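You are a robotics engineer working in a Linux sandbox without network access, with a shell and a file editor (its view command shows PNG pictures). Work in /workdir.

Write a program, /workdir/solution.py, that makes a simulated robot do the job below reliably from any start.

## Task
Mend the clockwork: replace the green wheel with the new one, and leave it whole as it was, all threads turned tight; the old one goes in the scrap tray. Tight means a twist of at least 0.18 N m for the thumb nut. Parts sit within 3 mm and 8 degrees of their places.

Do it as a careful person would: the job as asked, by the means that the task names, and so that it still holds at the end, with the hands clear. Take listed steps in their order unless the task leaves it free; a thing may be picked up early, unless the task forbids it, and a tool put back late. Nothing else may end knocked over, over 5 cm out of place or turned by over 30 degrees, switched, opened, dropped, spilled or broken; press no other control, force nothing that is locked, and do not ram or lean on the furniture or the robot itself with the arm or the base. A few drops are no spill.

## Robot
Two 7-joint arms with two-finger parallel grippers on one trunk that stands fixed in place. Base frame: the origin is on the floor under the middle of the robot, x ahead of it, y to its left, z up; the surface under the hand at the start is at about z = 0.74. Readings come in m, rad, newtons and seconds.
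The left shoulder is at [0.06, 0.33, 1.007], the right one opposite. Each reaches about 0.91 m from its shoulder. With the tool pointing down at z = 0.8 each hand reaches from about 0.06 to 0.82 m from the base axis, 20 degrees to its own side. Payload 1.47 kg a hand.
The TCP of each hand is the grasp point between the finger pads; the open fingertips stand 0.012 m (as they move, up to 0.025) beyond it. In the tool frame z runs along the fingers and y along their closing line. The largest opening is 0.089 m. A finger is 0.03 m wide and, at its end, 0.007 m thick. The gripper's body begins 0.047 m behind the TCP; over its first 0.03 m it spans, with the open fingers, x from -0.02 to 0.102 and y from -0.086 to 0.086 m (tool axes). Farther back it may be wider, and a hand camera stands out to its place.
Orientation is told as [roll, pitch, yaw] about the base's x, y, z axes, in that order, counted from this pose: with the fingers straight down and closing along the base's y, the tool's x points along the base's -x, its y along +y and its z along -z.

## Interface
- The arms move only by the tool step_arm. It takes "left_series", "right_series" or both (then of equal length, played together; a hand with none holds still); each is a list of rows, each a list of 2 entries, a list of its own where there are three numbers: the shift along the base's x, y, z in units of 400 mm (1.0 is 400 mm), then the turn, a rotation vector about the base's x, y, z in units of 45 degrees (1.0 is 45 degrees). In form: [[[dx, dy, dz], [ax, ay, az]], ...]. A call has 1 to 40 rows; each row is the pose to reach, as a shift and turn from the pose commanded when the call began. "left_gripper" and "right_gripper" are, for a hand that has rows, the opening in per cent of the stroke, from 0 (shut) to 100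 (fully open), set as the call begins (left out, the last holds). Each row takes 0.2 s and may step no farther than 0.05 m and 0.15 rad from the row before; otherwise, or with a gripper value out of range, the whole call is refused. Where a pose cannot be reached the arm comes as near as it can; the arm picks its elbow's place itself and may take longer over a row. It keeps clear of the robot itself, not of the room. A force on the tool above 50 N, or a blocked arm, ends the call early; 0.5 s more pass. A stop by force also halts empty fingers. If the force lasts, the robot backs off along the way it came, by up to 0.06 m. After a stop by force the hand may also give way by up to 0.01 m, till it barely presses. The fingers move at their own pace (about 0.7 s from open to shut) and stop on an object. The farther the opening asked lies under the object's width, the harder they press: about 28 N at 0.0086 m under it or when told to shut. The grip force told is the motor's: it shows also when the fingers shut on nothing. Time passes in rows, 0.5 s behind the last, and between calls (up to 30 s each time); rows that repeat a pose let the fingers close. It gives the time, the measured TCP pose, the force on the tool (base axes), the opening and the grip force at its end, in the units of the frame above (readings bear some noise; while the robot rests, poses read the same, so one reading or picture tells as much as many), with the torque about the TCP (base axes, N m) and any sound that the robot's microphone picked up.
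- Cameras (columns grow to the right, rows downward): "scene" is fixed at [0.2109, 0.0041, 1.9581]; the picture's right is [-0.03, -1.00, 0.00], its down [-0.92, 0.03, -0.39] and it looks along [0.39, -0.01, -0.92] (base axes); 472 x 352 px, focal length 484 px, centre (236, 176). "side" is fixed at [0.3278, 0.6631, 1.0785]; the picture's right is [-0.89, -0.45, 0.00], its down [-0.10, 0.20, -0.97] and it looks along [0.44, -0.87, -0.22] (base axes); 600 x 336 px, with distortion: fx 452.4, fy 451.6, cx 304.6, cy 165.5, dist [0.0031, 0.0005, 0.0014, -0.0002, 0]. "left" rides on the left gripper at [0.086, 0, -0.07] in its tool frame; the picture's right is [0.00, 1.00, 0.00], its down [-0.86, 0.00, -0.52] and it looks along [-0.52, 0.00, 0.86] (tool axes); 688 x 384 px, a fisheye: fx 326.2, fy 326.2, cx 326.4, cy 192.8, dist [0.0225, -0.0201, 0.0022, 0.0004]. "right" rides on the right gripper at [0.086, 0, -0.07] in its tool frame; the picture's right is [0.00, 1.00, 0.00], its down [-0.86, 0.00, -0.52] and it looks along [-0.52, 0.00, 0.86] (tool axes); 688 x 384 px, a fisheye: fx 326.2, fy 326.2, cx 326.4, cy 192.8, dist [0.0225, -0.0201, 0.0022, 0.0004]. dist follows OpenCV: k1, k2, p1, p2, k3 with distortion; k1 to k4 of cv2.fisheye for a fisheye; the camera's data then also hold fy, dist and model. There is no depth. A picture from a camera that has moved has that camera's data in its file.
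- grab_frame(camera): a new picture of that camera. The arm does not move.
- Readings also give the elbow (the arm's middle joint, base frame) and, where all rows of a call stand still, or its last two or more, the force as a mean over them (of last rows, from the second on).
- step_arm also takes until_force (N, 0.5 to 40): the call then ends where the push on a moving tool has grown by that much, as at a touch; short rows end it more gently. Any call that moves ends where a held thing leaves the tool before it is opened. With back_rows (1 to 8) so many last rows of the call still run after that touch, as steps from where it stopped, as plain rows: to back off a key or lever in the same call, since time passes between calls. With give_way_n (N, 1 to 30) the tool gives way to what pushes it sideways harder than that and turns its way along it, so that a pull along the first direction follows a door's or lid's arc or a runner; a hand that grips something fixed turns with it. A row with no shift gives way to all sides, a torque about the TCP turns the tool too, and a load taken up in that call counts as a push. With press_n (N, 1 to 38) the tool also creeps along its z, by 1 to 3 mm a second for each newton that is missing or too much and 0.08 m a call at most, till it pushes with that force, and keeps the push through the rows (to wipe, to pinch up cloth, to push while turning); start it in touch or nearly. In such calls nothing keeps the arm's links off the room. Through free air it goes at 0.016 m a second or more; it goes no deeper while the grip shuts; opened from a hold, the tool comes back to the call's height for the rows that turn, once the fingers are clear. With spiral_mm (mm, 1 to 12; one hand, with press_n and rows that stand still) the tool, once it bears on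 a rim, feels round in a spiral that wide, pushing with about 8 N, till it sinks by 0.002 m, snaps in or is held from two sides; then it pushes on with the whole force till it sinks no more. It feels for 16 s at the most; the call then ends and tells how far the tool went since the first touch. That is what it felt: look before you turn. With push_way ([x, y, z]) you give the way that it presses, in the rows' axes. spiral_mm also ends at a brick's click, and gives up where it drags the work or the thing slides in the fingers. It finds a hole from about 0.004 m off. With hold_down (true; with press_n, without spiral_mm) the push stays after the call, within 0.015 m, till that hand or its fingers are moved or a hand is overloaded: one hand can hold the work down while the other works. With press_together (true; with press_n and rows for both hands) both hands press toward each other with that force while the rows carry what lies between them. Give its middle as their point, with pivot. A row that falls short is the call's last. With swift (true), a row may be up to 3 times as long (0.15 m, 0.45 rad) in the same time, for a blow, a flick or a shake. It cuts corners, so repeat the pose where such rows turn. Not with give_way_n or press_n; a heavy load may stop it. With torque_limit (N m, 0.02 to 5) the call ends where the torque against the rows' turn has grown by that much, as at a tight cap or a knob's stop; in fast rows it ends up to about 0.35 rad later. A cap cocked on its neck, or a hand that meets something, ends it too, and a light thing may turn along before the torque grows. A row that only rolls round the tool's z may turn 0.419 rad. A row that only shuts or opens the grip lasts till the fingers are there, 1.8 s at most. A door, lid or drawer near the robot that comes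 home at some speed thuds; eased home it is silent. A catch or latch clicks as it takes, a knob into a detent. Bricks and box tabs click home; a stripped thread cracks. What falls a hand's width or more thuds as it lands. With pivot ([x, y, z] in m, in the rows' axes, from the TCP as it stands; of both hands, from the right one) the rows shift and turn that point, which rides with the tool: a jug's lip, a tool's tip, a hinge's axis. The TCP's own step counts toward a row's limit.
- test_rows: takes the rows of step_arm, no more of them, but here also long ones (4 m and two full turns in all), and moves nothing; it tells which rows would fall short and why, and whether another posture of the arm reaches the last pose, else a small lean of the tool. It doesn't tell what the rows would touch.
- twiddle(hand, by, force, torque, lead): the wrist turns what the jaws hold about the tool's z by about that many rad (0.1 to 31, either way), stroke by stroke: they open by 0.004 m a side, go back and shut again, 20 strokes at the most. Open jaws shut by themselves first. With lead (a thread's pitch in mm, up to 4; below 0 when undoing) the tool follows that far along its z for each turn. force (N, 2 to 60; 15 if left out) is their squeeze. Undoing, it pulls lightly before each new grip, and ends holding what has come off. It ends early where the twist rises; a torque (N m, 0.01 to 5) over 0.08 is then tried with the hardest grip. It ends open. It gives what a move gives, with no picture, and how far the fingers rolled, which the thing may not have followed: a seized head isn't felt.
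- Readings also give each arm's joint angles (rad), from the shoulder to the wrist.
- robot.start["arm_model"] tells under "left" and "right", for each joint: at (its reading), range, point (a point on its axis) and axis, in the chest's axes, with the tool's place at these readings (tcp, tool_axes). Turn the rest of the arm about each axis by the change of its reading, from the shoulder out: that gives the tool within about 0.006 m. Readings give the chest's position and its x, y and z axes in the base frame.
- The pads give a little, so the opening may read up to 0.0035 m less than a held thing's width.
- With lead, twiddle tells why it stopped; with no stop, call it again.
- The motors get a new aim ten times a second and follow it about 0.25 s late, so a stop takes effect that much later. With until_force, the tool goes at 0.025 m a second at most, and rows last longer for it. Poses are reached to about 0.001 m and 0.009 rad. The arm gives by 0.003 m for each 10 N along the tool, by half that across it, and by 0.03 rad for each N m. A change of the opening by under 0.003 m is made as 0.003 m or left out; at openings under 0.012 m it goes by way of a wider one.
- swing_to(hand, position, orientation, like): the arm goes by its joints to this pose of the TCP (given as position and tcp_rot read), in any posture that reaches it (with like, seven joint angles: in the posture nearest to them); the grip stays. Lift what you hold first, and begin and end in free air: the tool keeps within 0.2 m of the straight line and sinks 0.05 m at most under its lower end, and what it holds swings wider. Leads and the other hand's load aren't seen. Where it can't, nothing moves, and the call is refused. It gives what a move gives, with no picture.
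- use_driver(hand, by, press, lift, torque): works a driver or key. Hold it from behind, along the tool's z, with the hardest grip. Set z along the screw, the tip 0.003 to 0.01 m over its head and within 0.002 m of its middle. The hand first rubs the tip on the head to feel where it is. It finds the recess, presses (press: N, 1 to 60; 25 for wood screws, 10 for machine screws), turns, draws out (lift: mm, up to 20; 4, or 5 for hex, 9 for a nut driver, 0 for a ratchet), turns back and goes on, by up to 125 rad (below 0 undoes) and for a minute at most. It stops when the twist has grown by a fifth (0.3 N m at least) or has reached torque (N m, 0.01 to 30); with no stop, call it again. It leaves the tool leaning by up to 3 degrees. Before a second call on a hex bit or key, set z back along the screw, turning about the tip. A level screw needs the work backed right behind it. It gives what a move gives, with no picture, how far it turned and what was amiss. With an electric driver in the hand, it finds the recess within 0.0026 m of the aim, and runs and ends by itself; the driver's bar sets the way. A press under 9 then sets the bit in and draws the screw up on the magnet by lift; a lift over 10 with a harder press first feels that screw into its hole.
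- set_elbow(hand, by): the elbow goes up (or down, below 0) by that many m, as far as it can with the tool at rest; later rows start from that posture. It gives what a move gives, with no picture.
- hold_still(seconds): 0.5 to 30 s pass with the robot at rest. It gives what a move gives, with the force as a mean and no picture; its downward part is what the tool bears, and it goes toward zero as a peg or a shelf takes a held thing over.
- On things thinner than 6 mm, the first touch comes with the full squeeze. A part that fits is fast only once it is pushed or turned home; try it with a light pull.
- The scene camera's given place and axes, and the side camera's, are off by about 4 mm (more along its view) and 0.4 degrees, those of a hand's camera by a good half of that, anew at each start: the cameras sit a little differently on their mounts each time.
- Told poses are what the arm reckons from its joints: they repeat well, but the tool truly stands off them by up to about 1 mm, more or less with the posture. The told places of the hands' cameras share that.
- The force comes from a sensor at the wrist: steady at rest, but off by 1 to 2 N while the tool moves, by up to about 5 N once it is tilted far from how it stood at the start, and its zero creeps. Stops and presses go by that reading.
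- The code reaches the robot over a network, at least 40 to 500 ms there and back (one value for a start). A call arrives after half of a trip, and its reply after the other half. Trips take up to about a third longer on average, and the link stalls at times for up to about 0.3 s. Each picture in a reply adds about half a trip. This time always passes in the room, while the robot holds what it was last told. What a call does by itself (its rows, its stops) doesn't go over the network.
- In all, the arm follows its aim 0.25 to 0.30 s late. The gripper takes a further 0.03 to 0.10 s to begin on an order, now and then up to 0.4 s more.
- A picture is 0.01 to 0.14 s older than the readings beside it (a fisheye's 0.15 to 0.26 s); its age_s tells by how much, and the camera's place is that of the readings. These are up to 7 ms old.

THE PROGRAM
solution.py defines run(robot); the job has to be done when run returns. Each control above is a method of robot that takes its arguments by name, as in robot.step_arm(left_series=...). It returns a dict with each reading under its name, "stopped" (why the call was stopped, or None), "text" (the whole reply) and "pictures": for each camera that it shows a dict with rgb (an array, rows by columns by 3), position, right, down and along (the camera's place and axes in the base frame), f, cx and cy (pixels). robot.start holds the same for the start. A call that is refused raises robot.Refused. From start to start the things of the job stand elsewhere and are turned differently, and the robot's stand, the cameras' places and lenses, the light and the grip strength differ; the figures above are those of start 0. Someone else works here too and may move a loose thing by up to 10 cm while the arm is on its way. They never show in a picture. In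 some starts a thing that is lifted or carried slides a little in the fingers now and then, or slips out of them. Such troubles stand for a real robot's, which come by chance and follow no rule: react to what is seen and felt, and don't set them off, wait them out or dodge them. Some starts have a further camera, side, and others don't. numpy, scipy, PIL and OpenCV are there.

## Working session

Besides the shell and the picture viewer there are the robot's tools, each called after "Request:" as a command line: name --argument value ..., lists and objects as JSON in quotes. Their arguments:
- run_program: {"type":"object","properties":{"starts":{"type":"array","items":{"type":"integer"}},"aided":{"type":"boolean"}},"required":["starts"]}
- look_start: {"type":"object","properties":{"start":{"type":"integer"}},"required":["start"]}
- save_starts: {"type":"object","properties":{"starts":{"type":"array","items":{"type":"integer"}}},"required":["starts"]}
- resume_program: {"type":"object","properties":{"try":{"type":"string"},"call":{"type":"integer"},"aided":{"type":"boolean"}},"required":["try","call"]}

Start 0 reads:
t: 0.0
left_position: [0.4245, 0.1843, 1.0201]
left_tcp_rot: [0.0, 0.0, 0.0]
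left_wrist_force: [-0.1, -0.1, 0.0]
left_moment: [0.02, -0.01, 0.0]
left_opening: 0.0889
left_gripper_force: 0.1
left_joint angles: [0.677, -0.298, -0.262, 2.183, -0.08, 1.25, -2.69]
left_elbow: [0.0388, 0.3641, 1.3021]
right_position: [0.4431, -0.1348, 1.0599]
right_tcp_rot: [0.0, 0.0, 0.0]
right_wrist_force: [0.0, -0.1, 0.0]
right_moment: [0.01, 0.0, 0.0]
right_opening: 0.0889
right_gripper_force: 0.2
right_joint angles: [0.979, -0.19, -0.459, 1.957, -0.086, 1.356, -2.595]
right_elbow: [0.074, -0.351, 1.304]
chest position: [-0.0001, -0.0001, 1.0068]
chest axes: [[1.0, 0.0, 0.0], [0.0, 1.0, 0.0], [0.0, 0.0, 1.0]]
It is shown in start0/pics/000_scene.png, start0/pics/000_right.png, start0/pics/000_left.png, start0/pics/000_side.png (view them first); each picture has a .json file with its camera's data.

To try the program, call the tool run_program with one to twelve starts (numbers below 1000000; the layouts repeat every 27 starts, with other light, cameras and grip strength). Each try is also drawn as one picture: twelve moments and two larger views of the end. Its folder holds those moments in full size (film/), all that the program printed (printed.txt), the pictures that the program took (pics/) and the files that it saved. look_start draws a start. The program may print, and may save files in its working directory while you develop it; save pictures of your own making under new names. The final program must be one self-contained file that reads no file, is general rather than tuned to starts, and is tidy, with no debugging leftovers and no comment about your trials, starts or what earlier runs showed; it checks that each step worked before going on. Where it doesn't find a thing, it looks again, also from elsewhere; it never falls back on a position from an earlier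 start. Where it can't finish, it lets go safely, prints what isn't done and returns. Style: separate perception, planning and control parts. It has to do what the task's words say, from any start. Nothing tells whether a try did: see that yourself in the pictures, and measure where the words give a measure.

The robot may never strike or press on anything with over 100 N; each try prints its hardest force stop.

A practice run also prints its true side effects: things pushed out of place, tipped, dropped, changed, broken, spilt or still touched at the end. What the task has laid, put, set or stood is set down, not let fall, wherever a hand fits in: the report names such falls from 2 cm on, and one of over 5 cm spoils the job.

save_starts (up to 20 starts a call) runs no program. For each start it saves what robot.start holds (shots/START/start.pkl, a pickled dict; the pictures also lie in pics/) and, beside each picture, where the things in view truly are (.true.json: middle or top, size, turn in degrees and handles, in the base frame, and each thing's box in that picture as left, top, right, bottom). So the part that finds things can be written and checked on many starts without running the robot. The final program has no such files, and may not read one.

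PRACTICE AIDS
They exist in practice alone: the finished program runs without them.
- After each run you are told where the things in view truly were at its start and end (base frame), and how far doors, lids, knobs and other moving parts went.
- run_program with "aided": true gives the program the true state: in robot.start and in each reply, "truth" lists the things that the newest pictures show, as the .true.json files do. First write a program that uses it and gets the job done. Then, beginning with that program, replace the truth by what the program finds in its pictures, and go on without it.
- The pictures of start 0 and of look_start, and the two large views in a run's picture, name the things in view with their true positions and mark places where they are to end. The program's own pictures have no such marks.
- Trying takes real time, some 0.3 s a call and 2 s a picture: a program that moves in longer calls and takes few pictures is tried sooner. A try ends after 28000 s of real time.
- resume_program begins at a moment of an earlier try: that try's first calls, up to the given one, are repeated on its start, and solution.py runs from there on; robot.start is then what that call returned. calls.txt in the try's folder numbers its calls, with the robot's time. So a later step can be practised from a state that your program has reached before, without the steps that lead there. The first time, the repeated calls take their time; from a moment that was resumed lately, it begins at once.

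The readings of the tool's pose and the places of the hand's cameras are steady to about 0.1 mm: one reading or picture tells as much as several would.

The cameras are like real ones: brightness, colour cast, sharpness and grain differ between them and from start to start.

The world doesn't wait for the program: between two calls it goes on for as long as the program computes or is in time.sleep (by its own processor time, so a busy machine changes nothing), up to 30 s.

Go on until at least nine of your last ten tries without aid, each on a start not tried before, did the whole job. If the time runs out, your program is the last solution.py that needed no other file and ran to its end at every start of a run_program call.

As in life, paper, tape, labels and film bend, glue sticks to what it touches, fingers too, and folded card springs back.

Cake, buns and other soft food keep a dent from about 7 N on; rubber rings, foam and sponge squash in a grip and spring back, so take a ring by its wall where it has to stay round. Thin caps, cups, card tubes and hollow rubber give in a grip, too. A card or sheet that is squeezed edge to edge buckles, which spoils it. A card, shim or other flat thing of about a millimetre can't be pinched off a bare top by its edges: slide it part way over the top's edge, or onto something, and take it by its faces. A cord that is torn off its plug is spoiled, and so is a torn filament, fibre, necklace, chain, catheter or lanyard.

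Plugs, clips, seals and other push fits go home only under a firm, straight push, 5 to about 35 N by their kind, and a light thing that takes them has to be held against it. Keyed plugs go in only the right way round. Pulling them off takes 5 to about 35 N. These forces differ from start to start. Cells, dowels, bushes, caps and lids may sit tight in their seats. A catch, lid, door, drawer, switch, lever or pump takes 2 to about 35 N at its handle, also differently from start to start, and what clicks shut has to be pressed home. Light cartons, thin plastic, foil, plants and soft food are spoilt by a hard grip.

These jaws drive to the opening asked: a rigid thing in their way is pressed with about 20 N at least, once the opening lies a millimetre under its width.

```bash
cd /workdir; ls -laR . | head -50; for f in start0/pics/*.json; do echo $f; cat $f; echo; done; nproc; free -g; python3 -c "import cv2, numpy, scipy; print(cv2.__version__, numpy.__version__, scipy.__version__)"
```

```text
.:
total 16
drwxr-xr-x  4 agent agent 4096 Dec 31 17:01 .
drwxr-xr-x 22 root  root  4096 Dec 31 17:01 ..
drwxr-xr-x  2 agent agent 4096 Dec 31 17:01 pics
drwxr-xr-x  3 agent agent 4096 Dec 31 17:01 start0

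./pics:
total 8
drwxr-xr-x 2 agent agent 4096 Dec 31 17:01 .
drwxr-xr-x 4 agent agent 4096 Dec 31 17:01 ..

./start0:
total 12
drwxr-xr-x 3 agent agent 4096 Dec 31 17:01 .
drwxr-xr-x 4 agent agent 4096 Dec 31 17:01 ..
drwxr-xr-x 2 agent agent 4096 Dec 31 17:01 pics

./start0/pics:
total 1304
drwxr-xr-x 2 agent agent   4096 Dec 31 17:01 .
drwxr-xr-x 3 agent agent   4096 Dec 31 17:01 ..
-rw-r--r-- 1 agent agent    271 Jan  1  1970 000_left.json
-rw-r--r-- 1 agent agent 351263 Jan  1  1970 000_left.png
-rw-r--r-- 1 agent agent    272 Jan  1  1970 000_right.json
-rw-r--r-- 1 agent agent 399581 Jan  1  1970 000_right.png
-rw-r--r-- 1 agent agent    198 Jan  1  1970 000_scene.json
-rw-r--r-- 1 agent agent 226146 Jan  1  1970 000_scene.png
-rw-r--r-- 1 agent agent    276 Jan  1  1970 000_side.json
-rw-r--r-- 1 agent agent 324071 Jan  1  1970 000_side.png
start0/pics/000_left.json
{"position": [0.3383, 0.1845, 1.0908], "right": [-0.0006, 1.0, 0.0001], "down": [0.8563, 0.0005, 0.5165], "along": [0.5165, 0.0004, -0.8563], "f": 326.2, "cx": 326.4, "cy": 192.8, "fy": 326.2, "dist": [0.0225, -0.0201, 0.0022, 0.0004], "model": "fisheye", "age_s": 0.172}
start0/pics/000_right.json
{"position": [0.3566, -0.1345, 1.1298], "right": [0.0002, 1.0, 0.0004], "down": [0.8561, -0.0004, 0.5167], "along": [0.5167, 0.0002, -0.8561], "f": 326.2, "cx": 326.4, "cy": 192.8, "fy": 326.2, "dist": [0.0225, -0.0201, 0.0022, 0.0004], "model": "fisheye", "age_s": 0.188}
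start0/pics/000_scene.json
{"position": [0.2109, 0.0041, 1.9581], "right": [-0.0277, -0.9996, 0.0], "down": [-0.9206, 0.0255, -0.3896], "along": [0.3895, -0.0108, -0.921], "f": 483.6, "cx": 236.0, "cy": 176.0, "age_s": 0.108}
start0/pics/000_side.json
{"position": [0.3278, 0.6631, 1.0785], "right": [-0.8937, -0.4486, 0.0], "down": [-0.0999, 0.199, -0.9749], "along": [0.4374, -0.8713, -0.2226], "f": 452.4, "cx": 304.6, "cy": 165.5, "fy": 451.6, "dist": [0.0031, 0.0005, 0.0014, -0.0002, 0], "model": "radial", "age_s": 0.117}
2
               total        used        free      shared  buff/cache   available
Mem:               3           0           3           0           0           3
Swap:              0           0           0
4.12.0 2.3.5 1.16.1
```

View /workdir/start0/pics/000_scene.png

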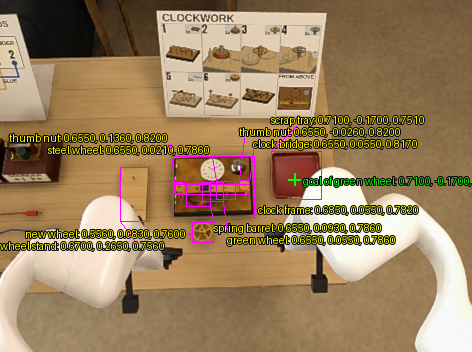

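View /workdir/start0/pics/000_right.png

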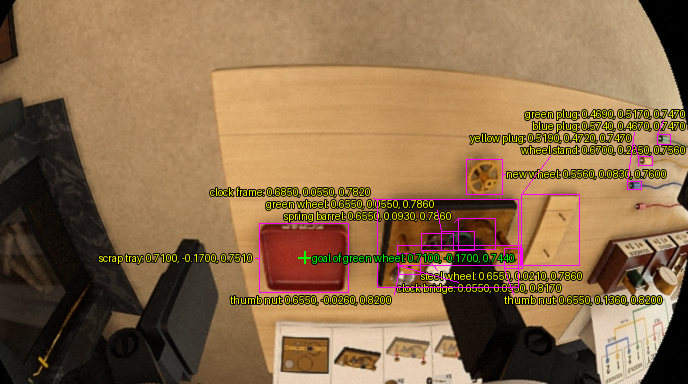

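View /workdir/start0/pics/000_left.png

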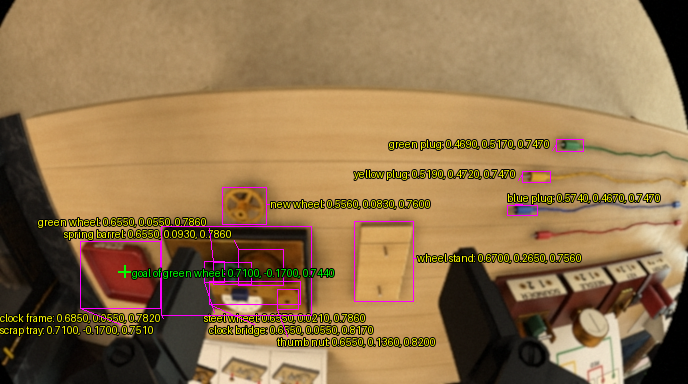

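View /workdir/start0/pics/000_side.png

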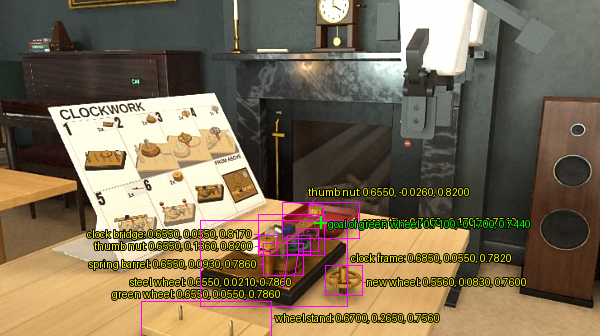

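Request:
save_starts --starts '[0,1,2,3,4,5,6,7,8,9,10,11,12,13]'

```text
shots/0: start.pkl, pics/000_scene.true.json, pics/000_right.true.json, pics/000_left.true.json, pics/000_side.true.json
shots/1: start.pkl, pics/000_scene.true.json, pics/000_right.true.json, pics/000_left.true.json, pics/000_side.true.json
shots/2: start.pkl, pics/000_scene.true.json, pics/000_right.true.json, pics/000_left.true.json, pics/000_side.true.json
shots/3: start.pkl, pics/000_scene.true.json, pics/000_right.true.json, pics/000_left.true.json, pics/000_side.true.json
shots/4: start.pkl, pics/000_scene.true.json, pics/000_right.true.json, pics/000_left.true.json, pics/000_side.true.json
shots/5: start.pkl, pics/000_scene.true.json, pics/000_right.true.json, pics/000_left.true.json, pics/000_side.true.json
shots/6: start.pkl, pics/000_scene.true.json, pics/000_right.true.json, pics/000_left.true.json, pics/000_side.true.json
shots/7: start.pkl, pics/000_scene.true.json, pics/000_right.true.json, pics/000_left.true.json, pics/000_side.true.json
shots/8: start.pkl, pics/000_scene.true.json, pics/000_right.true.json, pics/000_left.true.json, pics/000_side.true.json
shots/9: start.pkl, pics/000_scene.true.json, pics/000_right.true.json, pics/000_left.true.json, pics/000_side.true.json
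shots/10: start.pkl, pics/000_scene.true.json, pics/000_right.true.json, pics/000_left.true.json, pics/000_side.true.json
shots/11: start.pkl, pics/000_scene.true.json, pics/000_right.true.json, pics/000_left.true.json, pics/000_side.true.json
shots/12: start.pkl, pics/000_scene.true.json, pics/000_right.true.json, pics/000_left.true.json, pics/000_side.true.json
shots/13: start.pkl, pics/000_scene.true.json, pics/000_right.true.json, pics/000_left.true.json, pics/000_side.true.json
```

Request:
save_starts --starts '[14,15,16,17,18,19,20,21,22,23,24,25,26]'

```text
shots/14: start.pkl, pics/000_scene.true.json, pics/000_right.true.json, pics/000_left.true.json, pics/000_side.true.json
shots/15: start.pkl, pics/000_scene.true.json, pics/000_right.true.json, pics/000_left.true.json, pics/000_side.true.json
shots/16: start.pkl, pics/000_scene.true.json, pics/000_right.true.json, pics/000_left.true.json, pics/000_side.true.json
shots/17: start.pkl, pics/000_scene.true.json, pics/000_right.true.json, pics/000_left.true.json, pics/000_side.true.json
shots/18: start.pkl, pics/000_scene.true.json, pics/000_right.true.json, pics/000_left.true.json, pics/000_side.true.json
shots/19: start.pkl, pics/000_scene.true.json, pics/000_right.true.json, pics/000_left.true.json, pics/000_side.true.json
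shots/20: start.pkl, pics/000_scene.true.json, pics/000_right.true.json, pics/000_left.true.json, pics/000_side.true.json
shots/21: start.pkl, pics/000_scene.true.json, pics/000_right.true.json, pics/000_left.true.json, pics/000_side.true.json
shots/22: start.pkl, pics/000_scene.true.json, pics/000_right.true.json, pics/000_left.true.json, pics/000_side.true.json
shots/23: start.pkl, pics/000_scene.true.json, pics/000_right.true.json, pics/000_left.true.json, pics/000_side.true.json
shots/24: start.pkl, pics/000_scene.true.json, pics/000_right.true.json, pics/000_left.true.json, pics/000_side.true.json
shots/25: start.pkl, pics/000_scene.true.json, pics/000_right.true.json, pics/000_left.true.json, pics/000_side.true.json
shots/26: start.pkl, pics/000_scene.true.json, pics/000_right.true.json, pics/000_left.true.json, pics/000_side.true.json
```

```bash
cd /workdir; ls -R shots/0; cat shots/0/pics/000_scene.true.json; echo; python3 -c "
import pickle
s=pickle.load(open('shots/0/start.pkl','rb'))
for k,v in s.items():
    if k=='pictures':
        for c,p in v.items(): print(c,{a:(b.shape if a=='rgb' else b) for a,b in p.items()})
    else: print(k,repr(v))
"
```

```text
shots/0:
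pics
start.pkl

shots/0/pics:
000_left.json
000_left.png
000_left.true.json
000_right.json
000_right.png
000_right.true.json
000_scene.json
000_scene.png
000_scene.true.json
000_side.json
000_side.png
000_side.true.json
{"time_s": 0.0, "things": [{"name": "spring barrel", "centre": [0.655, 0.093, 0.786], "size": [0.06, 0.06, 0.041], "yaw": -90.0, "tilt": 0, "foot_top_z": [0.766, 0.807], "box": [186, 183, 210, 206]}, {"name": "new wheel", "centre": [0.556, 0.083, 0.76], "size": [0.052, 0.052, 0.041], "yaw": -66.0, "tilt": 0, "foot_top_z": [0.74, 0.781], "box": [192, 222, 213, 242]}, {"name": "steel wheel", "centre": [0.655, 0.021, 0.786], "size": [0.046, 0.046, 0.041], "yaw": -90.0, "tilt": 0, "foot_top_z": [0.766, 0.807], "box": [216, 181, 235, 199]}, {"name": "clock bridge", "centre": [0.655, 0.055, 0.817], "size": [0.188, 0.02, 0.018], "yaw": -90.0, "tilt": 0, "foot_top_z": [0.808, 0.826], "box": [175, 184, 249, 194]}, {"name": "thumb nut", "centre": [0.655, 0.136, 0.82], "size": [0.026, 0.026, 0.015], "yaw": -90.0, "tilt": 0, "foot_top_z": [0.813, 0.828], "box": [174, 182, 185, 193]}, {"name": "thumb nut", "centre": [0.655, -0.026, 0.82], "size": [0.026, 0.026, 0.015], "yaw": -90.0, "tilt": 0, "foot_top_z": [0.813, 0.828], "box": [239, 180, 249, 191]}, {"name": "green wheel", "centre": [0.655, 0.055, 0.786], "size": [0.052, 0.052, 0.041], "yaw": -90.0, "tilt": 0, "foot_top_z": [0.766, 0.807], "box": [202, 182, 223, 201]}, {"name": "scrap tray inside", "top": [0.71, -0.17, 0.744], "size": [0.12, 0.12], "yaw": -90.0}, {"name": "wheel stand", "centre": [0.67, 0.265, 0.756], "size": [0.07, 0.15, 0.032], "yaw": -90.0, "tilt": 0, "foot_top_z": [0.74, 0.772], "box": [120, 167, 149, 221]}, {"name": "clock frame", "centre": [0.685, 0.055, 0.782], "size": [0.21, 0.164, 0.084],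 "yaw": -90.0, "tilt": 0, "foot_top_z": [0.74, 0.824], "box": [173, 156, 254, 217]}, {"name": "yellow plug", "centre": [0.519, 0.472, 0.747], "size": [0.014, 0.014, 0.05], "yaw": -180.0, "tilt": 90, "foot_top_z": [0.739, 0.755]}, {"name": "scrap tray", "centre": [0.71, -0.17, 0.751], "size": [0.13, 0.13, 0.022], "yaw": -90.0, "tilt": 0, "foot_top_z": [0.74, 0.762], "box": [271, 151, 321, 199]}, {"name": "blue plug", "centre": [0.574, 0.467, 0.747], "size": [0.014, 0.014, 0.05], "yaw": -180.0, "tilt": 90, "foot_top_z": [0.739, 0.755]}, {"name": "green plug", "centre": [0.469, 0.517, 0.747], "size": [0.014, 0.014, 0.05], "yaw": -180.0, "tilt": 90, "foot_top_z": [0.739, 0.755]}]}
stopped None
text 't: 0.0\nleft_position: [0.4245, 0.1843, 1.0201]\nleft_tcp_rot: [0.0, 0.0, 0.0]\nleft_wrist_force: [-0.1, -0.1, 0.0]\nleft_moment: [0.02, -0.01, 0.0]\nleft_opening: 0.0889\nleft_gripper_force: 0.1\nleft_joint angles: [0.677, -0.298, -0.262, 2.183, -0.08, 1.25, -2.69]\nleft_elbow: [0.0388, 0.3641, 1.3021]\nright_position: [0.4431, -0.1348, 1.0599]\nright_tcp_rot: [0.0, 0.0, 0.0]\nright_wrist_force: [0.0, -0.1, 0.0]\nright_moment: [0.01, 0.0, 0.0]\nright_opening: 0.0889\nright_gripper_force: 0.2\nright_joint angles: [0.979, -0.19, -0.459, 1.957, -0.086, 1.356, -2.595]\nright_elbow: [0.074, -0.351, 1.304]\nchest position: [-0.0001, -0.0001, 1.0068]\nchest axes: [[1.0, 0.0, 0.0], [0.0, 1.0, 0.0], [0.0, 0.0, 1.0]]'
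t 0.0
left_position [0.4245, 0.1843, 1.0201]
left_tcp_rot [0.0, 0.0, 0.0]
left_wrist_force [-0.1, -0.1, 0.0]
left_moment [0.02, -0.01, 0.0]
left_opening 0.0889
left_gripper_force 0.1
left_joint angles [0.677, -0.298, -0.262, 2.183, -0.08, 1.25, -2.69]
left_elbow [0.0388, 0.3641, 1.3021]
right_position [0.4431, -0.1348, 1.0599]
right_tcp_rot [0.0, 0.0, 0.0]
right_wrist_force [0.0, -0.1, 0.0]
right_moment [0.01, 0.0, 0.0]
right_opening 0.0889
right_gripper_force 0.2
right_joint angles [0.979, -0.19, -0.459, 1.957, -0.086, 1.356, -2.595]
right_elbow [0.074, -0.351, 1.304]
chest position [-0.0001, -0.0001, 1.0068]
chest axes [[1.0, 0.0, 0.0], [0.0, 1.0, 0.0], [0.0, 0.0, 1.0]]
scene {'position': array([0.2109, 0.0041, 1.9581]), 'right': array([-0.0277, -0.9996,  0.    ]), 'down': array([-0.9206,  0.0255, -0.3896]), 'along': array([ 0.3895, -0.0108, -0.921 ]), 'f': 483.6, 'cx': 236.0, 'cy': 176.0, 'age_s': 0.108, 'rgb': (352, 472, 3)}
right {'position': array([ 0.3566, -0.1345,  1.1298]), 'right': array([2.e-04, 1.e+00, 4.e-04]), 'down': array([ 8.561e-01, -4.000e-04,  5.167e-01]), 'along': array([ 5.167e-01,  2.000e-04, -8.561e-01]), 'f': 326.2, 'cx': 326.4, 'cy': 192.8, 'fy': 326.2, 'dist': array([ 0.0225, -0.0201,  0.0022,  0.0004]), 'model': 'fisheye', 'age_s': 0.188, 'rgb': (384, 688, 3)}
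left {'position': array([0.3383, 0.1845, 1.0908]), 'right': array([-6.e-04,  1.e+00,  1.e-04]), 'down': array([8.563e-01, 5.000e-04, 5.165e-01]), 'along': array([ 5.165e-01,  4.000e-04, -8.563e-01]), 'f': 326.2, 'cx': 326.4, 'cy': 192.8, 'fy': 326.2, 'dist': array([ 0.0225, -0.0201,  0.0022,  0.0004]), 'model': 'fisheye', 'age_s': 0.172, 'rgb': (384, 688, 3)}
side {'position': array([0.3278, 0.6631, 1.0785]), 'right': array([-0.8937, -0.4486,  0.    ]), 'down': array([-0.0999,  0.199 , -0.9749]), 'along': array([ 0.4374, -0.8713, -0.2226]), 'f': 452.4, 'cx': 304.6, 'cy': 165.5, 'fy': 451.6, 'dist': array([ 0.0031,  0.0005,  0.0014, -0.0002,  0.    ]), 'model': 'radial', 'age_s': 0.117, 'rgb': (336, 600, 3)}
arm_model {'left': {'at': [0.67684, -0.2988, -0.26162, 2.18271, -0.08046, 1.24913, -2.68938], 'range': [[-3.05433, 3.05433], [-2.02458, 2.05949], [-3.05433, 3.05433], [-0.05236, 3.15905], [-3.05433, 3.05433], [-1.65806, 3.10669], [-3.05433, 3.05433]], 'point': [[0.06, 0.33, 0.0], [0.06, 0.33, 0.0], [-0.0072, 0.384, 0.28], [0.0391, 0.3642, 0.2949], [0.3561, 0.2173, 0.2599], [0.3561, 0.2173, 0.2599], [0.4245, 0.1842, 0.1629]], 'axis': [[0.0, 0.0, -1.0], [0.6263, 0.7796, 0.0], [0.2295, -0.1843, -0.9557], [0.4123, 0.9079, -0.0761], [-0.8535, 0.4141, 0.3163], [0.4366, 0.8997, 0.0001], [0.0, -0.0001, 1.0]], 'slides': [False, False, False, False, False, False, False], 'tcp': [0.4245, 0.1842, 0.0131], 'tool_axes': [[-1.0, -0.0004, 0.0], [-0.0004, 1.0, 0.0001], [0.0, 0.0001, -1.0]]}, 'right': {'at': [0.97896, -0.18989, -0.45937, 1.95582, -0.0857, 1.35664, -2.596], 'range': [[-3.05433, 3.05433], [-2.02458, 2.05949], [-3.05433, 3.05433], [-0.05236, 3.15905], [-3.05433, 3.05433], [-1.65806, 3.10669], [-3.05433, 3.05433]], 'point': [[0.06, -0.33, 0.0], [0.06, -0.33, 0.0], [0.0291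, -0.3759, 0.2877], [0.0742, -0.3505, 0.2966], [0.3779, -0.1742, 0.2995], [0.3779, -0.1742, 0.2995], [0.4429, -0.1348, 0.2025]], 'axis': [[0.0, 0.0, 1.0], [-0.8299, 0.5579, 0.0], [-0.1053, -0.1567, 0.982], [-0.501, 0.8614, 0.0837], [0.8357, 0.5066, -0.212], [-0.5184, 0.8551, 0.0001], [0.0004, 0.0003, -1.0]], 'slides': [False, False, False, False, False, False, False], 'tcp': [0.443, -0.1347, 0.0527], 'tool_axes': [[-1.0, 0.0005, -0.0004], [0.0005, 1.0, 0.0003], [0.0004, 0.0003, -1.0]]}}
```

```bash
cd /workdir; cat > tab.py <<'E'
import json,pickle,glob
for s in range(27):
    d={}
    for c in ['scene','left','right','side']:
        try: t=json.load(open(f'shots/{s}/pics/000_{c}.true.json'))
        except: continue
        for th in t['things']:
            k=(th['name'],tuple(th.get('centre',th.get('top'))))
            d[k]=th
    st=pickle.load(open(f'shots/{s}/start.pkl','rb'))
    print('START',s,list(st['pictures']),{c:p['rgb'].shape[:2] for c,p in st['pictures'].items()},st['left_position'],st['right_position'],st['chest position'])
    for k in sorted(d):
        th=d[k]
        if 'plug' in k[0] or 'inside' in k[0]: continue
        print('   ',k[0],k[1],th['size'],th['yaw'],th.get('tilt'))
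E
python3 tab.py | head -230
```

```text
START 0 ['scene', 'right', 'left', 'side'] {'scene': (352, 472), 'right': (384, 688), 'left': (384, 688), 'side': (336, 600)} [0.4245, 0.1843, 1.0201] [0.4431, -0.1348, 1.0599] [-0.0001, -0.0001, 1.0068]
    clock bridge (0.655, 0.055, 0.817) [0.188, 0.02, 0.018] -90.0 0
    clock frame (0.685, 0.055, 0.782) [0.21, 0.164, 0.084] -90.0 0
    green wheel (0.655, 0.055, 0.786) [0.052, 0.052, 0.041] -90.0 0
    new wheel (0.556, 0.083, 0.76) [0.052, 0.052, 0.041] -66.0 0
    scrap tray (0.71, -0.17, 0.751) [0.13, 0.13, 0.022] -90.0 0
    spring barrel (0.655, 0.093, 0.786) [0.06, 0.06, 0.041] -90.0 0
    steel wheel (0.655, 0.021, 0.786) [0.046, 0.046, 0.041] -90.0 0
    thumb nut (0.655, -0.026, 0.82) [0.026, 0.026, 0.015] -90.0 0
    thumb nut (0.655, 0.136, 0.82) [0.026, 0.026, 0.015] -90.0 0
    wheel stand (0.67, 0.265, 0.756) [0.07, 0.15, 0.032] -90.0 0
START 1 ['scene', 'right', 'left', 'side'] {'scene': (352, 472), 'right': (384, 688), 'left': (384, 688), 'side': (336, 600)} [0.3401, 0.6165, 0.9862] [0.4381, -0.1484, 0.9885] [-0.0, 0.0002, 1.0071]
    clock bridge (0.655, 0.055, 0.817) [0.188, 0.02, 0.018] -90.0 0
    clock frame (0.685, 0.055, 0.782) [0.21, 0.164, 0.084] -90.0 0
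    green wheel (0.655, 0.055, 0.786) [0.052, 0.052, 0.041] -90.0 0
    new wheel (0.668, 0.347, 0.76) [0.052, 0.052, 0.041] -36.0 0
    scrap tray (0.71, -0.17, 0.751) [0.13, 0.13, 0.022] -90.0 0
    spring barrel (0.655, 0.093, 0.786) [0.06, 0.06, 0.041] -90.0 0
    steel wheel (0.655, 0.021, 0.786) [0.046, 0.046, 0.041] -90.0 0
    thumb nut (0.655, -0.026, 0.82) [0.026, 0.026, 0.015] -90.0 0
    thumb nut (0.655, 0.136, 0.82) [0.026, 0.026, 0.015] -90.0 0
START 2 ['scene', 'right', 'left', 'side'] {'scene': (352, 472), 'right': (384, 688), 'left': (384, 688), 'side': (336, 600)} [0.4152, 0.2031, 1.0134] [0.4111, -0.2135, 1.0801] [0.0, 0.0001, 1.007]
    clock bridge (0.605, 0.005, 0.817) [0.188, 0.02, 0.018] -90.0 0
    clock frame (0.635, 0.005, 0.782) [0.21, 0.164, 0.084] -90.0 0
    green wheel (0.605, 0.005, 0.786) [0.052, 0.052, 0.041] -90.0 0
    new wheel (0.604, 0.189, 0.772) [0.052, 0.052, 0.041] -71.0 0
    scrap tray (0.66, -0.22, 0.751) [0.13, 0.13, 0.022] -90.0 0
    spring barrel (0.605, 0.043, 0.786) [0.06, 0.06, 0.041] -90.0 0
    steel wheel (0.605, -0.029, 0.786) [0.046, 0.046, 0.041] -90.0 0
    thumb nut (0.605, -0.076, 0.82) [0.026, 0.026, 0.015] -90.0 0
    thumb nut (0.605, 0.086, 0.82) [0.026, 0.026, 0.015] -90.0 0
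    wheel stand (0.608, 0.188, 0.756) [0.07, 0.15, 0.032] -105.0 0
START 3 ['scene', 'right', 'left', 'side'] {'scene': (352, 472), 'right': (384, 688), 'left': (384, 688), 'side': (336, 600)} [0.4532, 0.0944, 1.0096] [0.4053, -0.2237, 1.0608] [0.0001, 0.0001, 1.0069]
    clock bridge (0.555, -0.045, 0.817) [0.188, 0.02, 0.018] -90.0 0
    clock frame (0.585, -0.045, 0.782) [0.21, 0.164, 0.084] -90.0 0
    clock leaflet (0.797, 0.065, 0.873) [0.42, 0.193, 0.265] -93.0 0
    green wheel (0.555, -0.045, 0.786) [0.052, 0.052, 0.041] -90.0 0
    new wheel (0.433, 0.088, 0.76) [0.052, 0.052, 0.041] -150.0 0
    scrap tray (0.61, -0.27, 0.751) [0.13, 0.13, 0.022] -90.0 0
    spring barrel (0.555, -0.007, 0.786) [0.06, 0.06, 0.041] -90.0 0
    steel wheel (0.555, -0.079, 0.786) [0.046, 0.046, 0.041] -90.0 0
    thumb nut (0.555, -0.126, 0.82) [0.026, 0.026, 0.015] -90.0 0
    thumb nut (0.555, 0.036, 0.82) [0.026, 0.026, 0.015] -90.0 0
    wheel stand (0.548, 0.128, 0.756) [0.07, 0.15, 0.032] -96.0 0
START 4 ['scene', 'right', 'left', 'side'] {'scene': (352, 472), 'right': (384, 688), 'left': (384, 688), 'side': (336, 600)} [0.3854, 0.2559, 1.0687] [0.4574, -0.073, 1.0276] [0.0, -0.0001, 1.007]
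    clock bridge (0.605, 0.155, 0.817) [0.188, 0.02, 0.018] -90.0 0
    clock frame (0.635, 0.155, 0.782) [0.21, 0.164, 0.084] -90.0 0
    green wheel (0.605, 0.155, 0.786) [0.052, 0.052, 0.041] -90.0 0
    new wheel (0.513, 0.321, 0.76) [0.052, 0.052, 0.041] 109.0 0
    scrap tray (0.66, -0.07, 0.751) [0.13, 0.13, 0.022] -90.0 0
    spring barrel (0.605, 0.193, 0.786) [0.06, 0.06, 0.041] -90.0 0
    steel wheel (0.605, 0.121, 0.786) [0.046, 0.046, 0.041] -90.0 0
    thumb nut (0.605, 0.074, 0.82) [0.026, 0.026, 0.015] -90.0 0
    thumb nut (0.605, 0.236, 0.82) [0.026, 0.026, 0.015] -90.0 0
    wheel stand (0.577, 0.411, 0.756) [0.07, 0.15, 0.032] -57.0 0
START 5 ['scene', 'right', 'left', 'side'] {'scene': (352, 472), 'right': (384, 688), 'left': (384, 688), 'side': (336, 600)} [0.5656, 0.3232, 1.0141] [0.4221, -0.1898, 1.0758] [-0.0, 0.0001, 1.007]
    clock bridge (0.655, 0.055, 0.817) [0.188, 0.02, 0.018] -90.0 0
    clock frame (0.685, 0.055, 0.782) [0.21, 0.164, 0.084] -90.0 0
    green wheel (0.655, 0.055, 0.786) [0.052, 0.052, 0.041] -90.0 0
    new wheel (0.609, 0.212, 0.772) [0.052, 0.052, 0.041] 90.0 0
    scrap tray (0.71, -0.17, 0.751) [0.13, 0.13, 0.022] -90.0 0
    spring barrel (0.655, 0.093, 0.786) [0.06, 0.06, 0.041] -90.0 0
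    steel wheel (0.655, 0.021, 0.786) [0.046, 0.046, 0.041] -90.0 0
    thumb nut (0.655, -0.026, 0.82) [0.026, 0.026, 0.015] -90.0 0
    thumb nut (0.655, 0.136, 0.82) [0.026, 0.026, 0.015] -90.0 0
    wheel stand (0.638, 0.252, 0.756) [0.07, 0.15, 0.032] -69.0 0
START 6 ['scene', 'right', 'left', 'side'] {'scene': (352, 472), 'right': (384, 688), 'left': (384, 688), 'side': (336, 600)} [0.3741, 0.1158, 1.0839] [0.4357, -0.2267, 1.0766] [-0.0001, -0.0002, 1.0071]
    clock bridge (0.605, 0.005, 0.817) [0.188, 0.02, 0.018] -90.0 0
    clock frame (0.635, 0.005, 0.782) [0.21, 0.164, 0.084] -90.0 0
    green wheel (0.605, 0.005, 0.786) [0.052, 0.052, 0.041] -90.0 0
    new wheel (0.538, 0.217, 0.76) [0.052, 0.052, 0.041] 109.0 0
    scrap tray (0.66, -0.22, 0.751) [0.13, 0.13, 0.022] -90.0 0
    spring barrel (0.605, 0.043, 0.786) [0.06, 0.06, 0.041] -90.0 0
    steel wheel (0.605, -0.029, 0.786) [0.046, 0.046, 0.041] -90.0 0
    thumb nut (0.605, -0.076, 0.82) [0.026, 0.026, 0.015] -90.0 0
    thumb nut (0.605, 0.086, 0.82) [0.026, 0.026, 0.015] -90.0 0
    wheel stand (0.62, 0.229, 0.756) [0.07, 0.15, 0.032] -81.0 0
START 7 ['scene', 'right', 'left', 'side'] {'scene': (352, 472), 'right': (384, 688), 'left': (384, 688), 'side': (336, 600)} [0.378, 0.267, 1.0949] [0.3809, -0.0896, 1.0582] [-0.0002, -0.0001, 1.0069]
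    clock bridge (0.605, 0.155, 0.817) [0.188, 0.02, 0.018] -90.0 0
    clock frame (0.635, 0.155, 0.782) [0.21, 0.164, 0.084] -90.0 0
    green wheel (0.605, 0.155, 0.786) [0.052, 0.052, 0.041] -90.0 0
    new wheel (0.7, 0.308, 0.76) [0.052, 0.052, 0.041] -171.0 0
    scrap tray (0.66, -0.07, 0.751) [0.13, 0.13, 0.022] -90.0 0
    spring barrel (0.605, 0.193, 0.786) [0.06, 0.06, 0.041] -90.0 0
    steel wheel (0.605, 0.121, 0.786) [0.046, 0.046, 0.041] -90.0 0
    thumb nut (0.605, 0.074, 0.82) [0.026, 0.026, 0.015] -90.0 0
    thumb nut (0.605, 0.236, 0.82) [0.026, 0.026, 0.015] -90.0 0
START 8 ['scene', 'right', 'left', 'side'] {'scene': (352, 472), 'right': (384, 688), 'left': (384, 688), 'side': (336, 600)} [0.4098, 0.215, 1.023] [0.4431, -0.1338, 1.0488] [-0.0001, -0.0, 1.007]
    clock bridge (0.705, 0.155, 0.817) [0.188, 0.02, 0.018] -90.0 0
    clock frame (0.735, 0.155, 0.782) [0.21, 0.164, 0.084] -90.0 0
    green wheel (0.705, 0.155, 0.786) [0.052, 0.052, 0.041] -90.0 0
    new wheel (0.605, 0.073, 0.76) [0.052, 0.052, 0.041] -14.0 0
    scrap tray (0.76, -0.07, 0.751) [0.13, 0.13, 0.022] -90.0 0
    spring barrel (0.705, 0.193, 0.786) [0.06, 0.06, 0.041] -90.0 0
    steel wheel (0.705, 0.121, 0.786) [0.046, 0.046, 0.041] -90.0 0
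    thumb nut (0.705, 0.074, 0.82) [0.026, 0.026, 0.015] -90.0 0
    thumb nut (0.705, 0.236, 0.82) [0.026, 0.026, 0.015] -90.0 0
    wheel stand (0.72, 0.365, 0.756) [0.07, 0.15, 0.032] -90.0 0
START 9 ['scene', 'right', 'left', 'side'] {'scene': (352, 472), 'right': (384, 688), 'left': (384, 688), 'side': (336, 600)} [0.4087, 0.2173, 1.0758] [0.4348, -0.1572, 1.0069] [0.0, -0.0001, 1.0069]
    clock bridge (0.605, 0.055, 0.817) [0.188, 0.02, 0.018] -90.0 0
    clock frame (0.635, 0.055, 0.782) [0.21, 0.164, 0.084] -90.0 0
    green wheel (0.605, 0.055, 0.786) [0.052, 0.052, 0.041] -90.0 0
    new wheel (0.562, 0.222, 0.76) [0.052, 0.052, 0.041] -3.0 0
    scrap tray (0.66, -0.17, 0.751) [0.13, 0.13, 0.022] -90.0 0
    spring barrel (0.605, 0.093, 0.786) [0.06, 0.06, 0.041] -90.0 0
    steel wheel (0.605, 0.021, 0.786) [0.046, 0.046, 0.041] -90.0 0
    thumb nut (0.605, -0.026, 0.82) [0.026, 0.026, 0.015] -90.0 0
    thumb nut (0.605, 0.136, 0.82) [0.026, 0.026, 0.015] -90.0 0
    wheel stand (0.626, 0.316, 0.756) [0.07, 0.15, 0.032] -53.0 0
START 10 ['scene', 'right', 'left', 'side'] {'scene': (352, 472), 'right': (384, 688), 'left': (384, 688), 'side': (336, 600)} [0.4289, 0.1742, 1.0152] [0.4165, -0.202, 1.0925] [0.0, 0.0001, 1.0069]
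    clock bridge (0.655, 0.055, 0.817) [0.188, 0.02, 0.018] -90.0 0
    clock frame (0.685, 0.055, 0.782) [0.21, 0.164, 0.084] -90.0 0
    green wheel (0.655, 0.055, 0.786) [0.052, 0.052, 0.041] -90.0 0
    new wheel (0.53, 0.266, 0.76) [0.052, 0.052, 0.041] -63.0 0
    spring barrel (0.655, 0.093, 0.786) [0.06, 0.06, 0.041] -90.0 0
    steel wheel (0.655, 0.021, 0.786) [0.046, 0.046, 0.041] -90.0 0
    thumb nut (0.655, -0.026, 0.82) [0.026, 0.026, 0.015] -90.0 0
    thumb nut (0.655, 0.136, 0.82) [0.026, 0.026, 0.015] -90.0 0
    wheel stand (0.606, 0.262, 0.756) [0.07, 0.15, 0.032] -127.0 0
START 11 ['scene', 'right', 'left', 'side'] {'scene': (352, 472), 'right': (384, 688), 'left': (384, 688), 'side': (336, 600)} [0.422, 0.191, 1.0434] [0.3703, -0.1278, 1.0789] [-0.0001, -0.0001, 1.007]
    clock bridge (0.605, 0.055, 0.817) [0.188, 0.02, 0.018] -90.0 0
    clock frame (0.635, 0.055, 0.782) [0.21, 0.164, 0.084] -90.0 0
    green wheel (0.605, 0.055, 0.786) [0.052, 0.052, 0.041] -90.0 0
    new wheel (0.502, 0.131, 0.76) [0.052, 0.052, 0.041] 134.0 0
    scrap tray (0.66, -0.17, 0.751) [0.13, 0.13, 0.022] -90.0 0
    spring barrel (0.605, 0.093, 0.786) [0.06, 0.06, 0.041] -90.0 0
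    steel wheel (0.605, 0.021, 0.786) [0.046, 0.046, 0.041] -90.0 0
    thumb nut (0.605, -0.026, 0.82) [0.026, 0.026, 0.015] -90.0 0
    thumb nut (0.605, 0.136, 0.82) [0.026, 0.026, 0.015] -90.0 0
    wheel stand (0.62, 0.265, 0.756) [0.07, 0.15, 0.032] -90.0 0
START 12 ['scene', 'right', 'left', 'side'] {'scene': (352, 472), 'right': (384, 688), 'left': (384, 688), 'side': (336, 600)} [0.4361, 0.1552, 1.0276] [0.4011, -0.2317, 1.0373] [0.0001, 0.0, 1.0071]
    clock bridge (0.655, 0.005, 0.817) [0.188, 0.02, 0.018] -90.0 0
    clock frame (0.685, 0.005, 0.782) [0.21, 0.164, 0.084] -90.0 0
    green wheel (0.655, 0.005, 0.786) [0.052, 0.052, 0.041] -90.0 0
    new wheel (0.549, 0.175, 0.76) [0.052, 0.052, 0.041] 49.0 0
    scrap tray (0.71, -0.22, 0.751) [0.13, 0.13, 0.022] -90.0 0
    spring barrel (0.655, 0.043, 0.786) [0.06, 0.06, 0.041] -90.0 0
    steel wheel (0.655, -0.029, 0.786) [0.046, 0.046, 0.041] -90.0 0
    thumb nut (0.655, -0.076, 0.82) [0.026, 0.026, 0.015] -90.0 0
    thumb nut (0.655, 0.086, 0.82) [0.026, 0.026, 0.015] -90.0 0
    wheel stand (0.649, 0.184, 0.756) [0.07, 0.15, 0.032] -82.0 0
START 13 ['scene', 'right', 'left', 'side'] {'scene': (352, 472), 'right': (384, 688), 'left': (384, 688), 'side': (336, 600)} [0.4129, 0.2086, 1.0256] [0.414, -0.2076, 1.0739] [-0.0, -0.0, 1.0071]
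    clock bridge (0.655, 0.005, 0.817) [0.188, 0.02, 0.018] -90.0 0
    clock frame (0.685, 0.005, 0.782) [0.21, 0.164, 0.084] -90.0 0
    green wheel (0.655, 0.005, 0.786) [0.052, 0.052, 0.041] -90.0 0
    new wheel (0.711, 0.235, 0.76) [0.052, 0.052, 0.041] 48.0 0
    scrap tray (0.71, -0.22, 0.751) [0.13, 0.13, 0.022] -90.0 0
    spring barrel (0.655, 0.043, 0.786) [0.06, 0.06, 0.041] -90.0 0
    steel wheel (0.655, -0.029, 0.786) [0.046, 0.046, 0.041] -90.0 0
    thumb nut (0.655, -0.076, 0.82) [0.026, 0.026, 0.015] -90.0 0
    thumb nut (0.655, 0.086, 0.82) [0.026, 0.026, 0.015] -90.0 0
    wheel stand (0.649, 0.213, 0.756) [0.07, 0.15, 0.032] -124.0 0
START 14 ['scene', 'right', 'left', 'side'] {'scene': (352, 472), 'right': (384, 688), 'left': (384, 688), 'side': (336, 600)} [0.4115, 0.2122, 1.0793] [0.3788, -0.0993, 1.0852] [-0.0, 0.0001, 1.007]
    clock bridge (0.555, 0.055, 0.817) [0.188, 0.02, 0.018] -90.0 0
    clock frame (0.585, 0.055, 0.782) [0.21, 0.164, 0.084] -90.0 0
    green wheel (0.555, 0.055, 0.786) [0.052, 0.052, 0.041] -90.0 0
    new wheel (0.612, 0.31, 0.76) [0.052, 0.052, 0.041] 46.0 0
    scrap tray (0.61, -0.17, 0.751) [0.13, 0.13, 0.022] -90.0 0
    spring barrel (0.555, 0.093, 0.786) [0.06, 0.06, 0.041] -90.0 0
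    steel wheel (0.555, 0.021, 0.786) [0.046, 0.046, 0.041] -90.0 0
    thumb nut (0.555, -0.026, 0.82) [0.026, 0.026, 0.015] -90.0 0
    thumb nut (0.555, 0.136, 0.82) [0.026, 0.026, 0.015] -90.0 0
    wheel stand (0.575, 0.246, 0.756) [0.07, 0.15, 0.032] -107.0 0
START 15 ['scene', 'right', 'left', 'side'] {'scene': (352, 472), 'right': (384, 688), 'left': (384, 688), 'side': (336, 600)} [0.3833, 0.2597, 1.0679] [0.3819, -0.0863, 1.0941] [-0.0002, -0.0001, 1.007]
    clock bridge (0.655, 0.105, 0.817) [0.188, 0.02, 0.018] -90.0 0
    green wheel (0.655, 0.105, 0.786) [0.052, 0.052, 0.041] -90.0 0
    new wheel (0.602, 0.281, 0.76) [0.052, 0.052, 0.041] 79.0 0
    spring barrel (0.655, 0.143, 0.786) [0.06, 0.06, 0.041] -90.0 0
    steel wheel (0.655, 0.071, 0.786) [0.046, 0.046, 0.041] -90.0 0
    thumb nut (0.655, 0.024, 0.82) [0.026, 0.026, 0.015] -90.0 0
    thumb nut (0.655, 0.186, 0.82) [0.026, 0.026, 0.015] -90.0 0
    wheel stand (0.696, 0.275, 0.756) [0.07, 0.15, 0.032] -88.0 0
START 16 ['scene', 'right', 'left', 'side'] {'scene': (352, 472), 'right': (384, 688), 'left': (384, 688), 'side': (336, 600)} [0.4095, 0.2162, 1.0942] [0.418, -0.1992, 1.0542] [-0.0001, 0.0, 1.007]
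    clock bridge (0.605, 0.055, 0.817) [0.188, 0.02, 0.018] -90.0 0
    clock frame (0.635, 0.055, 0.782) [0.21, 0.164, 0.084] -90.0 0
    green wheel (0.605, 0.055, 0.786) [0.052, 0.052, 0.041] -90.0 0
    new wheel (0.681, 0.309, 0.772) [0.052, 0.052, 0.041] 64.0 0
    scrap tray (0.66, -0.17, 0.751) [0.13, 0.13, 0.022] -90.0 0
    spring barrel (0.605, 0.093, 0.786) [0.06, 0.06, 0.041] -90.0 0
    steel wheel (0.605, 0.021, 0.786) [0.046, 0.046, 0.041] -90.0 0
    thumb nut (0.605, -0.026, 0.82) [0.026, 0.026, 0.015] -90.0 0
    thumb nut (0.605, 0.136, 0.82) [0.026, 0.026, 0.015] -90.0 0
START 17 ['scene', 'right', 'left', 'side'] {'scene': (352, 472), 'right': (384, 688), 'left': (384, 688), 'side': (336, 600)} [0.4399, 0.1427, 1.0496] [0.4218, -0.1906, 1.0667] [-0.0001, -0.0001, 1.007]
    clock bridge (0.655, -0.045, 0.817) [0.188, 0.02, 0.018] -90.0 0
    clock frame (0.685, -0.045, 0.782) [0.21, 0.164, 0.084] -90.0 0
    green wheel (0.655, -0.045, 0.786) [0.052, 0.052, 0.041] -90.0 0
    new wheel (0.544, 0.017, 0.76) [0.052, 0.052, 0.041] -134.0 0
    scrap tray (0.71, -0.27, 0.751) [0.13, 0.13, 0.022] -90.0 0
    spring barrel (0.655, -0.007, 0.786) [0.06, 0.06, 0.041] -90.0 0
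    steel wheel (0.655, -0.079, 0.786) [0.046, 0.046, 0.041] -90.0 0
    thumb nut (0.655, -0.126, 0.82) [0.026, 0.026, 0.015] -90.0 0
    thumb nut (0.655, 0.036, 0.82) [0.026, 0.026, 0.015] -90.0 0
    wheel stand (0.67, 0.165, 0.756) [0.07, 0.15, 0.032] -90.0 0
START 18 ['scene', 'right', 'left', 'side'] {'scene': (352, 472), 'right': (384, 688), 'left': (384, 688), 'side': (336, 600)} [0.4027, 0.2279, 1.0475] [0.4465, -0.1209, 1.0304] [0.0001, -0.0, 1.0069]
    clock bridge (0.555, 0.105, 0.817) [0.188, 0.02, 0.018] -90.0 0
    clock frame (0.585, 0.105, 0.782) [0.21, 0.164, 0.084] -90.0 0
    green wheel (0.555, 0.105, 0.786) [0.052, 0.052, 0.041] -90.0 0
    new wheel (0.51, 0.413, 0.76) [0.052, 0.052, 0.041] 162.0 0
    scrap tray (0.61, -0.12, 0.751) [0.13, 0.13, 0.022] -90.0 0
    spring barrel (0.555, 0.143, 0.786) [0.06, 0.06, 0.041] -90.0 0
    steel wheel (0.555, 0.071, 0.786) [0.046, 0.046, 0.041] -90.0 0
    thumb nut (0.555, 0.024, 0.82) [0.026, 0.026, 0.015] -90.0 0
    thumb nut (0.555, 0.186, 0.82) [0.026, 0.026, 0.015] -90.0 0
    wheel stand (0.57, 0.315, 0.756) [0.07, 0.15, 0.032] -90.0 0
START 19 ['scene', 'right', 'left', 'side'] {'scene': (352, 472), 'right': (384, 688), 'left': (384, 688), 'side': (336, 600)} [0.5457, 0.3332, 1.032] [0.3846, -0.0739, 1.0834] [-0.0, -0.0002, 1.0069]
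    clock bridge (0.605, 0.155, 0.817) [0.188, 0.02, 0.018] -90.0 0
    clock frame (0.635, 0.155, 0.782) [0.21, 0.164, 0.084] -90.0 0
    clock leaflet (0.92, 0.229, 0.873) [0.42, 0.193, 0.265] -97.0 0
    green wheel (0.605, 0.155, 0.786) [0.052, 0.052, 0.041] -90.0 0
    new wheel (0.493, 0.239, 0.76) [0.052, 0.052, 0.041] 90.0 0
    scrap tray (0.66, -0.07, 0.751) [0.13, 0.13, 0.022] -90.0 0
    spring barrel (0.605, 0.193, 0.786) [0.06, 0.06, 0.041] -90.0 0
    steel wheel (0.605, 0.121, 0.786) [0.046, 0.046, 0.041] -90.0 0
    thumb nut (0.605, 0.074, 0.82) [0.026, 0.026, 0.015] -90.0 0
    thumb nut (0.605, 0.236, 0.82) [0.026, 0.026, 0.015] -90.0 0
    wheel stand (0.62, 0.365, 0.756) [0.07, 0.15, 0.032] -90.0 0
START 20 ['scene', 'right', 'left', 'side'] {'scene': (352, 472), 'right': (384, 688), 'left': (384, 688), 'side': (336, 600)} [0.411, 0.2134, 1.0953] [0.4453, -0.1264, 1.0177] [0.0, 0.0001, 1.0068]
    clock bridge (0.655, 0.055, 0.817) [0.188, 0.02, 0.018] -90.0 0
    clock frame (0.685, 0.055, 0.782) [0.21, 0.164, 0.084] -90.0 0
    green wheel (0.655, 0.055, 0.786) [0.052, 0.052, 0.041] -90.0 0
    new wheel (0.635, 0.34, 0.76) [0.052, 0.052, 0.041] -127.0 0
    scrap tray (0.71, -0.17, 0.751) [0.13, 0.13, 0.022] -90.0 0
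    spring barrel (0.655, 0.093, 0.786) [0.06, 0.06, 0.041] -90.0 0
    steel wheel (0.655, 0.021, 0.786) [0.046, 0.046, 0.041] -90.0 0
    thumb nut (0.655, -0.026, 0.82) [0.026, 0.026, 0.015] -90.0 0
    thumb nut (0.655, 0.136, 0.82) [0.026, 0.026, 0.015] -90.0 0
    wheel stand (0.67, 0.265, 0.756) [0.07, 0.15, 0.032] -90.0 0
START 21 ['scene', 'right', 'left', 'side'] {'scene': (352, 472), 'right': (384, 688), 'left': (384, 688), 'side': (336, 600)} [0.4395, 0.1455, 1.0635] [0.4182, -0.198, 1.0306] [0.0001, -0.0, 1.0071]
    clock bridge (0.655, -0.045, 0.817) [0.188, 0.02, 0.018] -90.0 0
    clock frame (0.685, -0.045, 0.782) [0.21, 0.164, 0.084] -90.0 0
```

```bash
cd /workdir; python3 -c "
import cv2,numpy as np
ims=[cv2.resize(cv2.imread(f'shots/{s}/pics/000_scene.png'),(472,352)) for s in range(12)]
cv2.imwrite('m1.png',np.vstack([np.hstack(ims[i*4:i*4+4]) for i in range(3)]))
ims=[cv2.resize(cv2.imread(f'shots/{s}/pics/000_scene.png'),(472,352)) for s in range(12,27)]
ims.append(ims[0]*0)
cv2.imwrite('m2.png',np.vstack([np.hstack(ims[i*4:i*4+4]) for i in range(4)]))
a=cv2.imread('shots/0/pics/000_side.png');cv2.imwrite('m3.png',cv2.resize(a[90:336,30:420],None,fx=4,fy=4,interpolation=cv2.INTER_CUBIC))
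"
```

```text
(no output)
```

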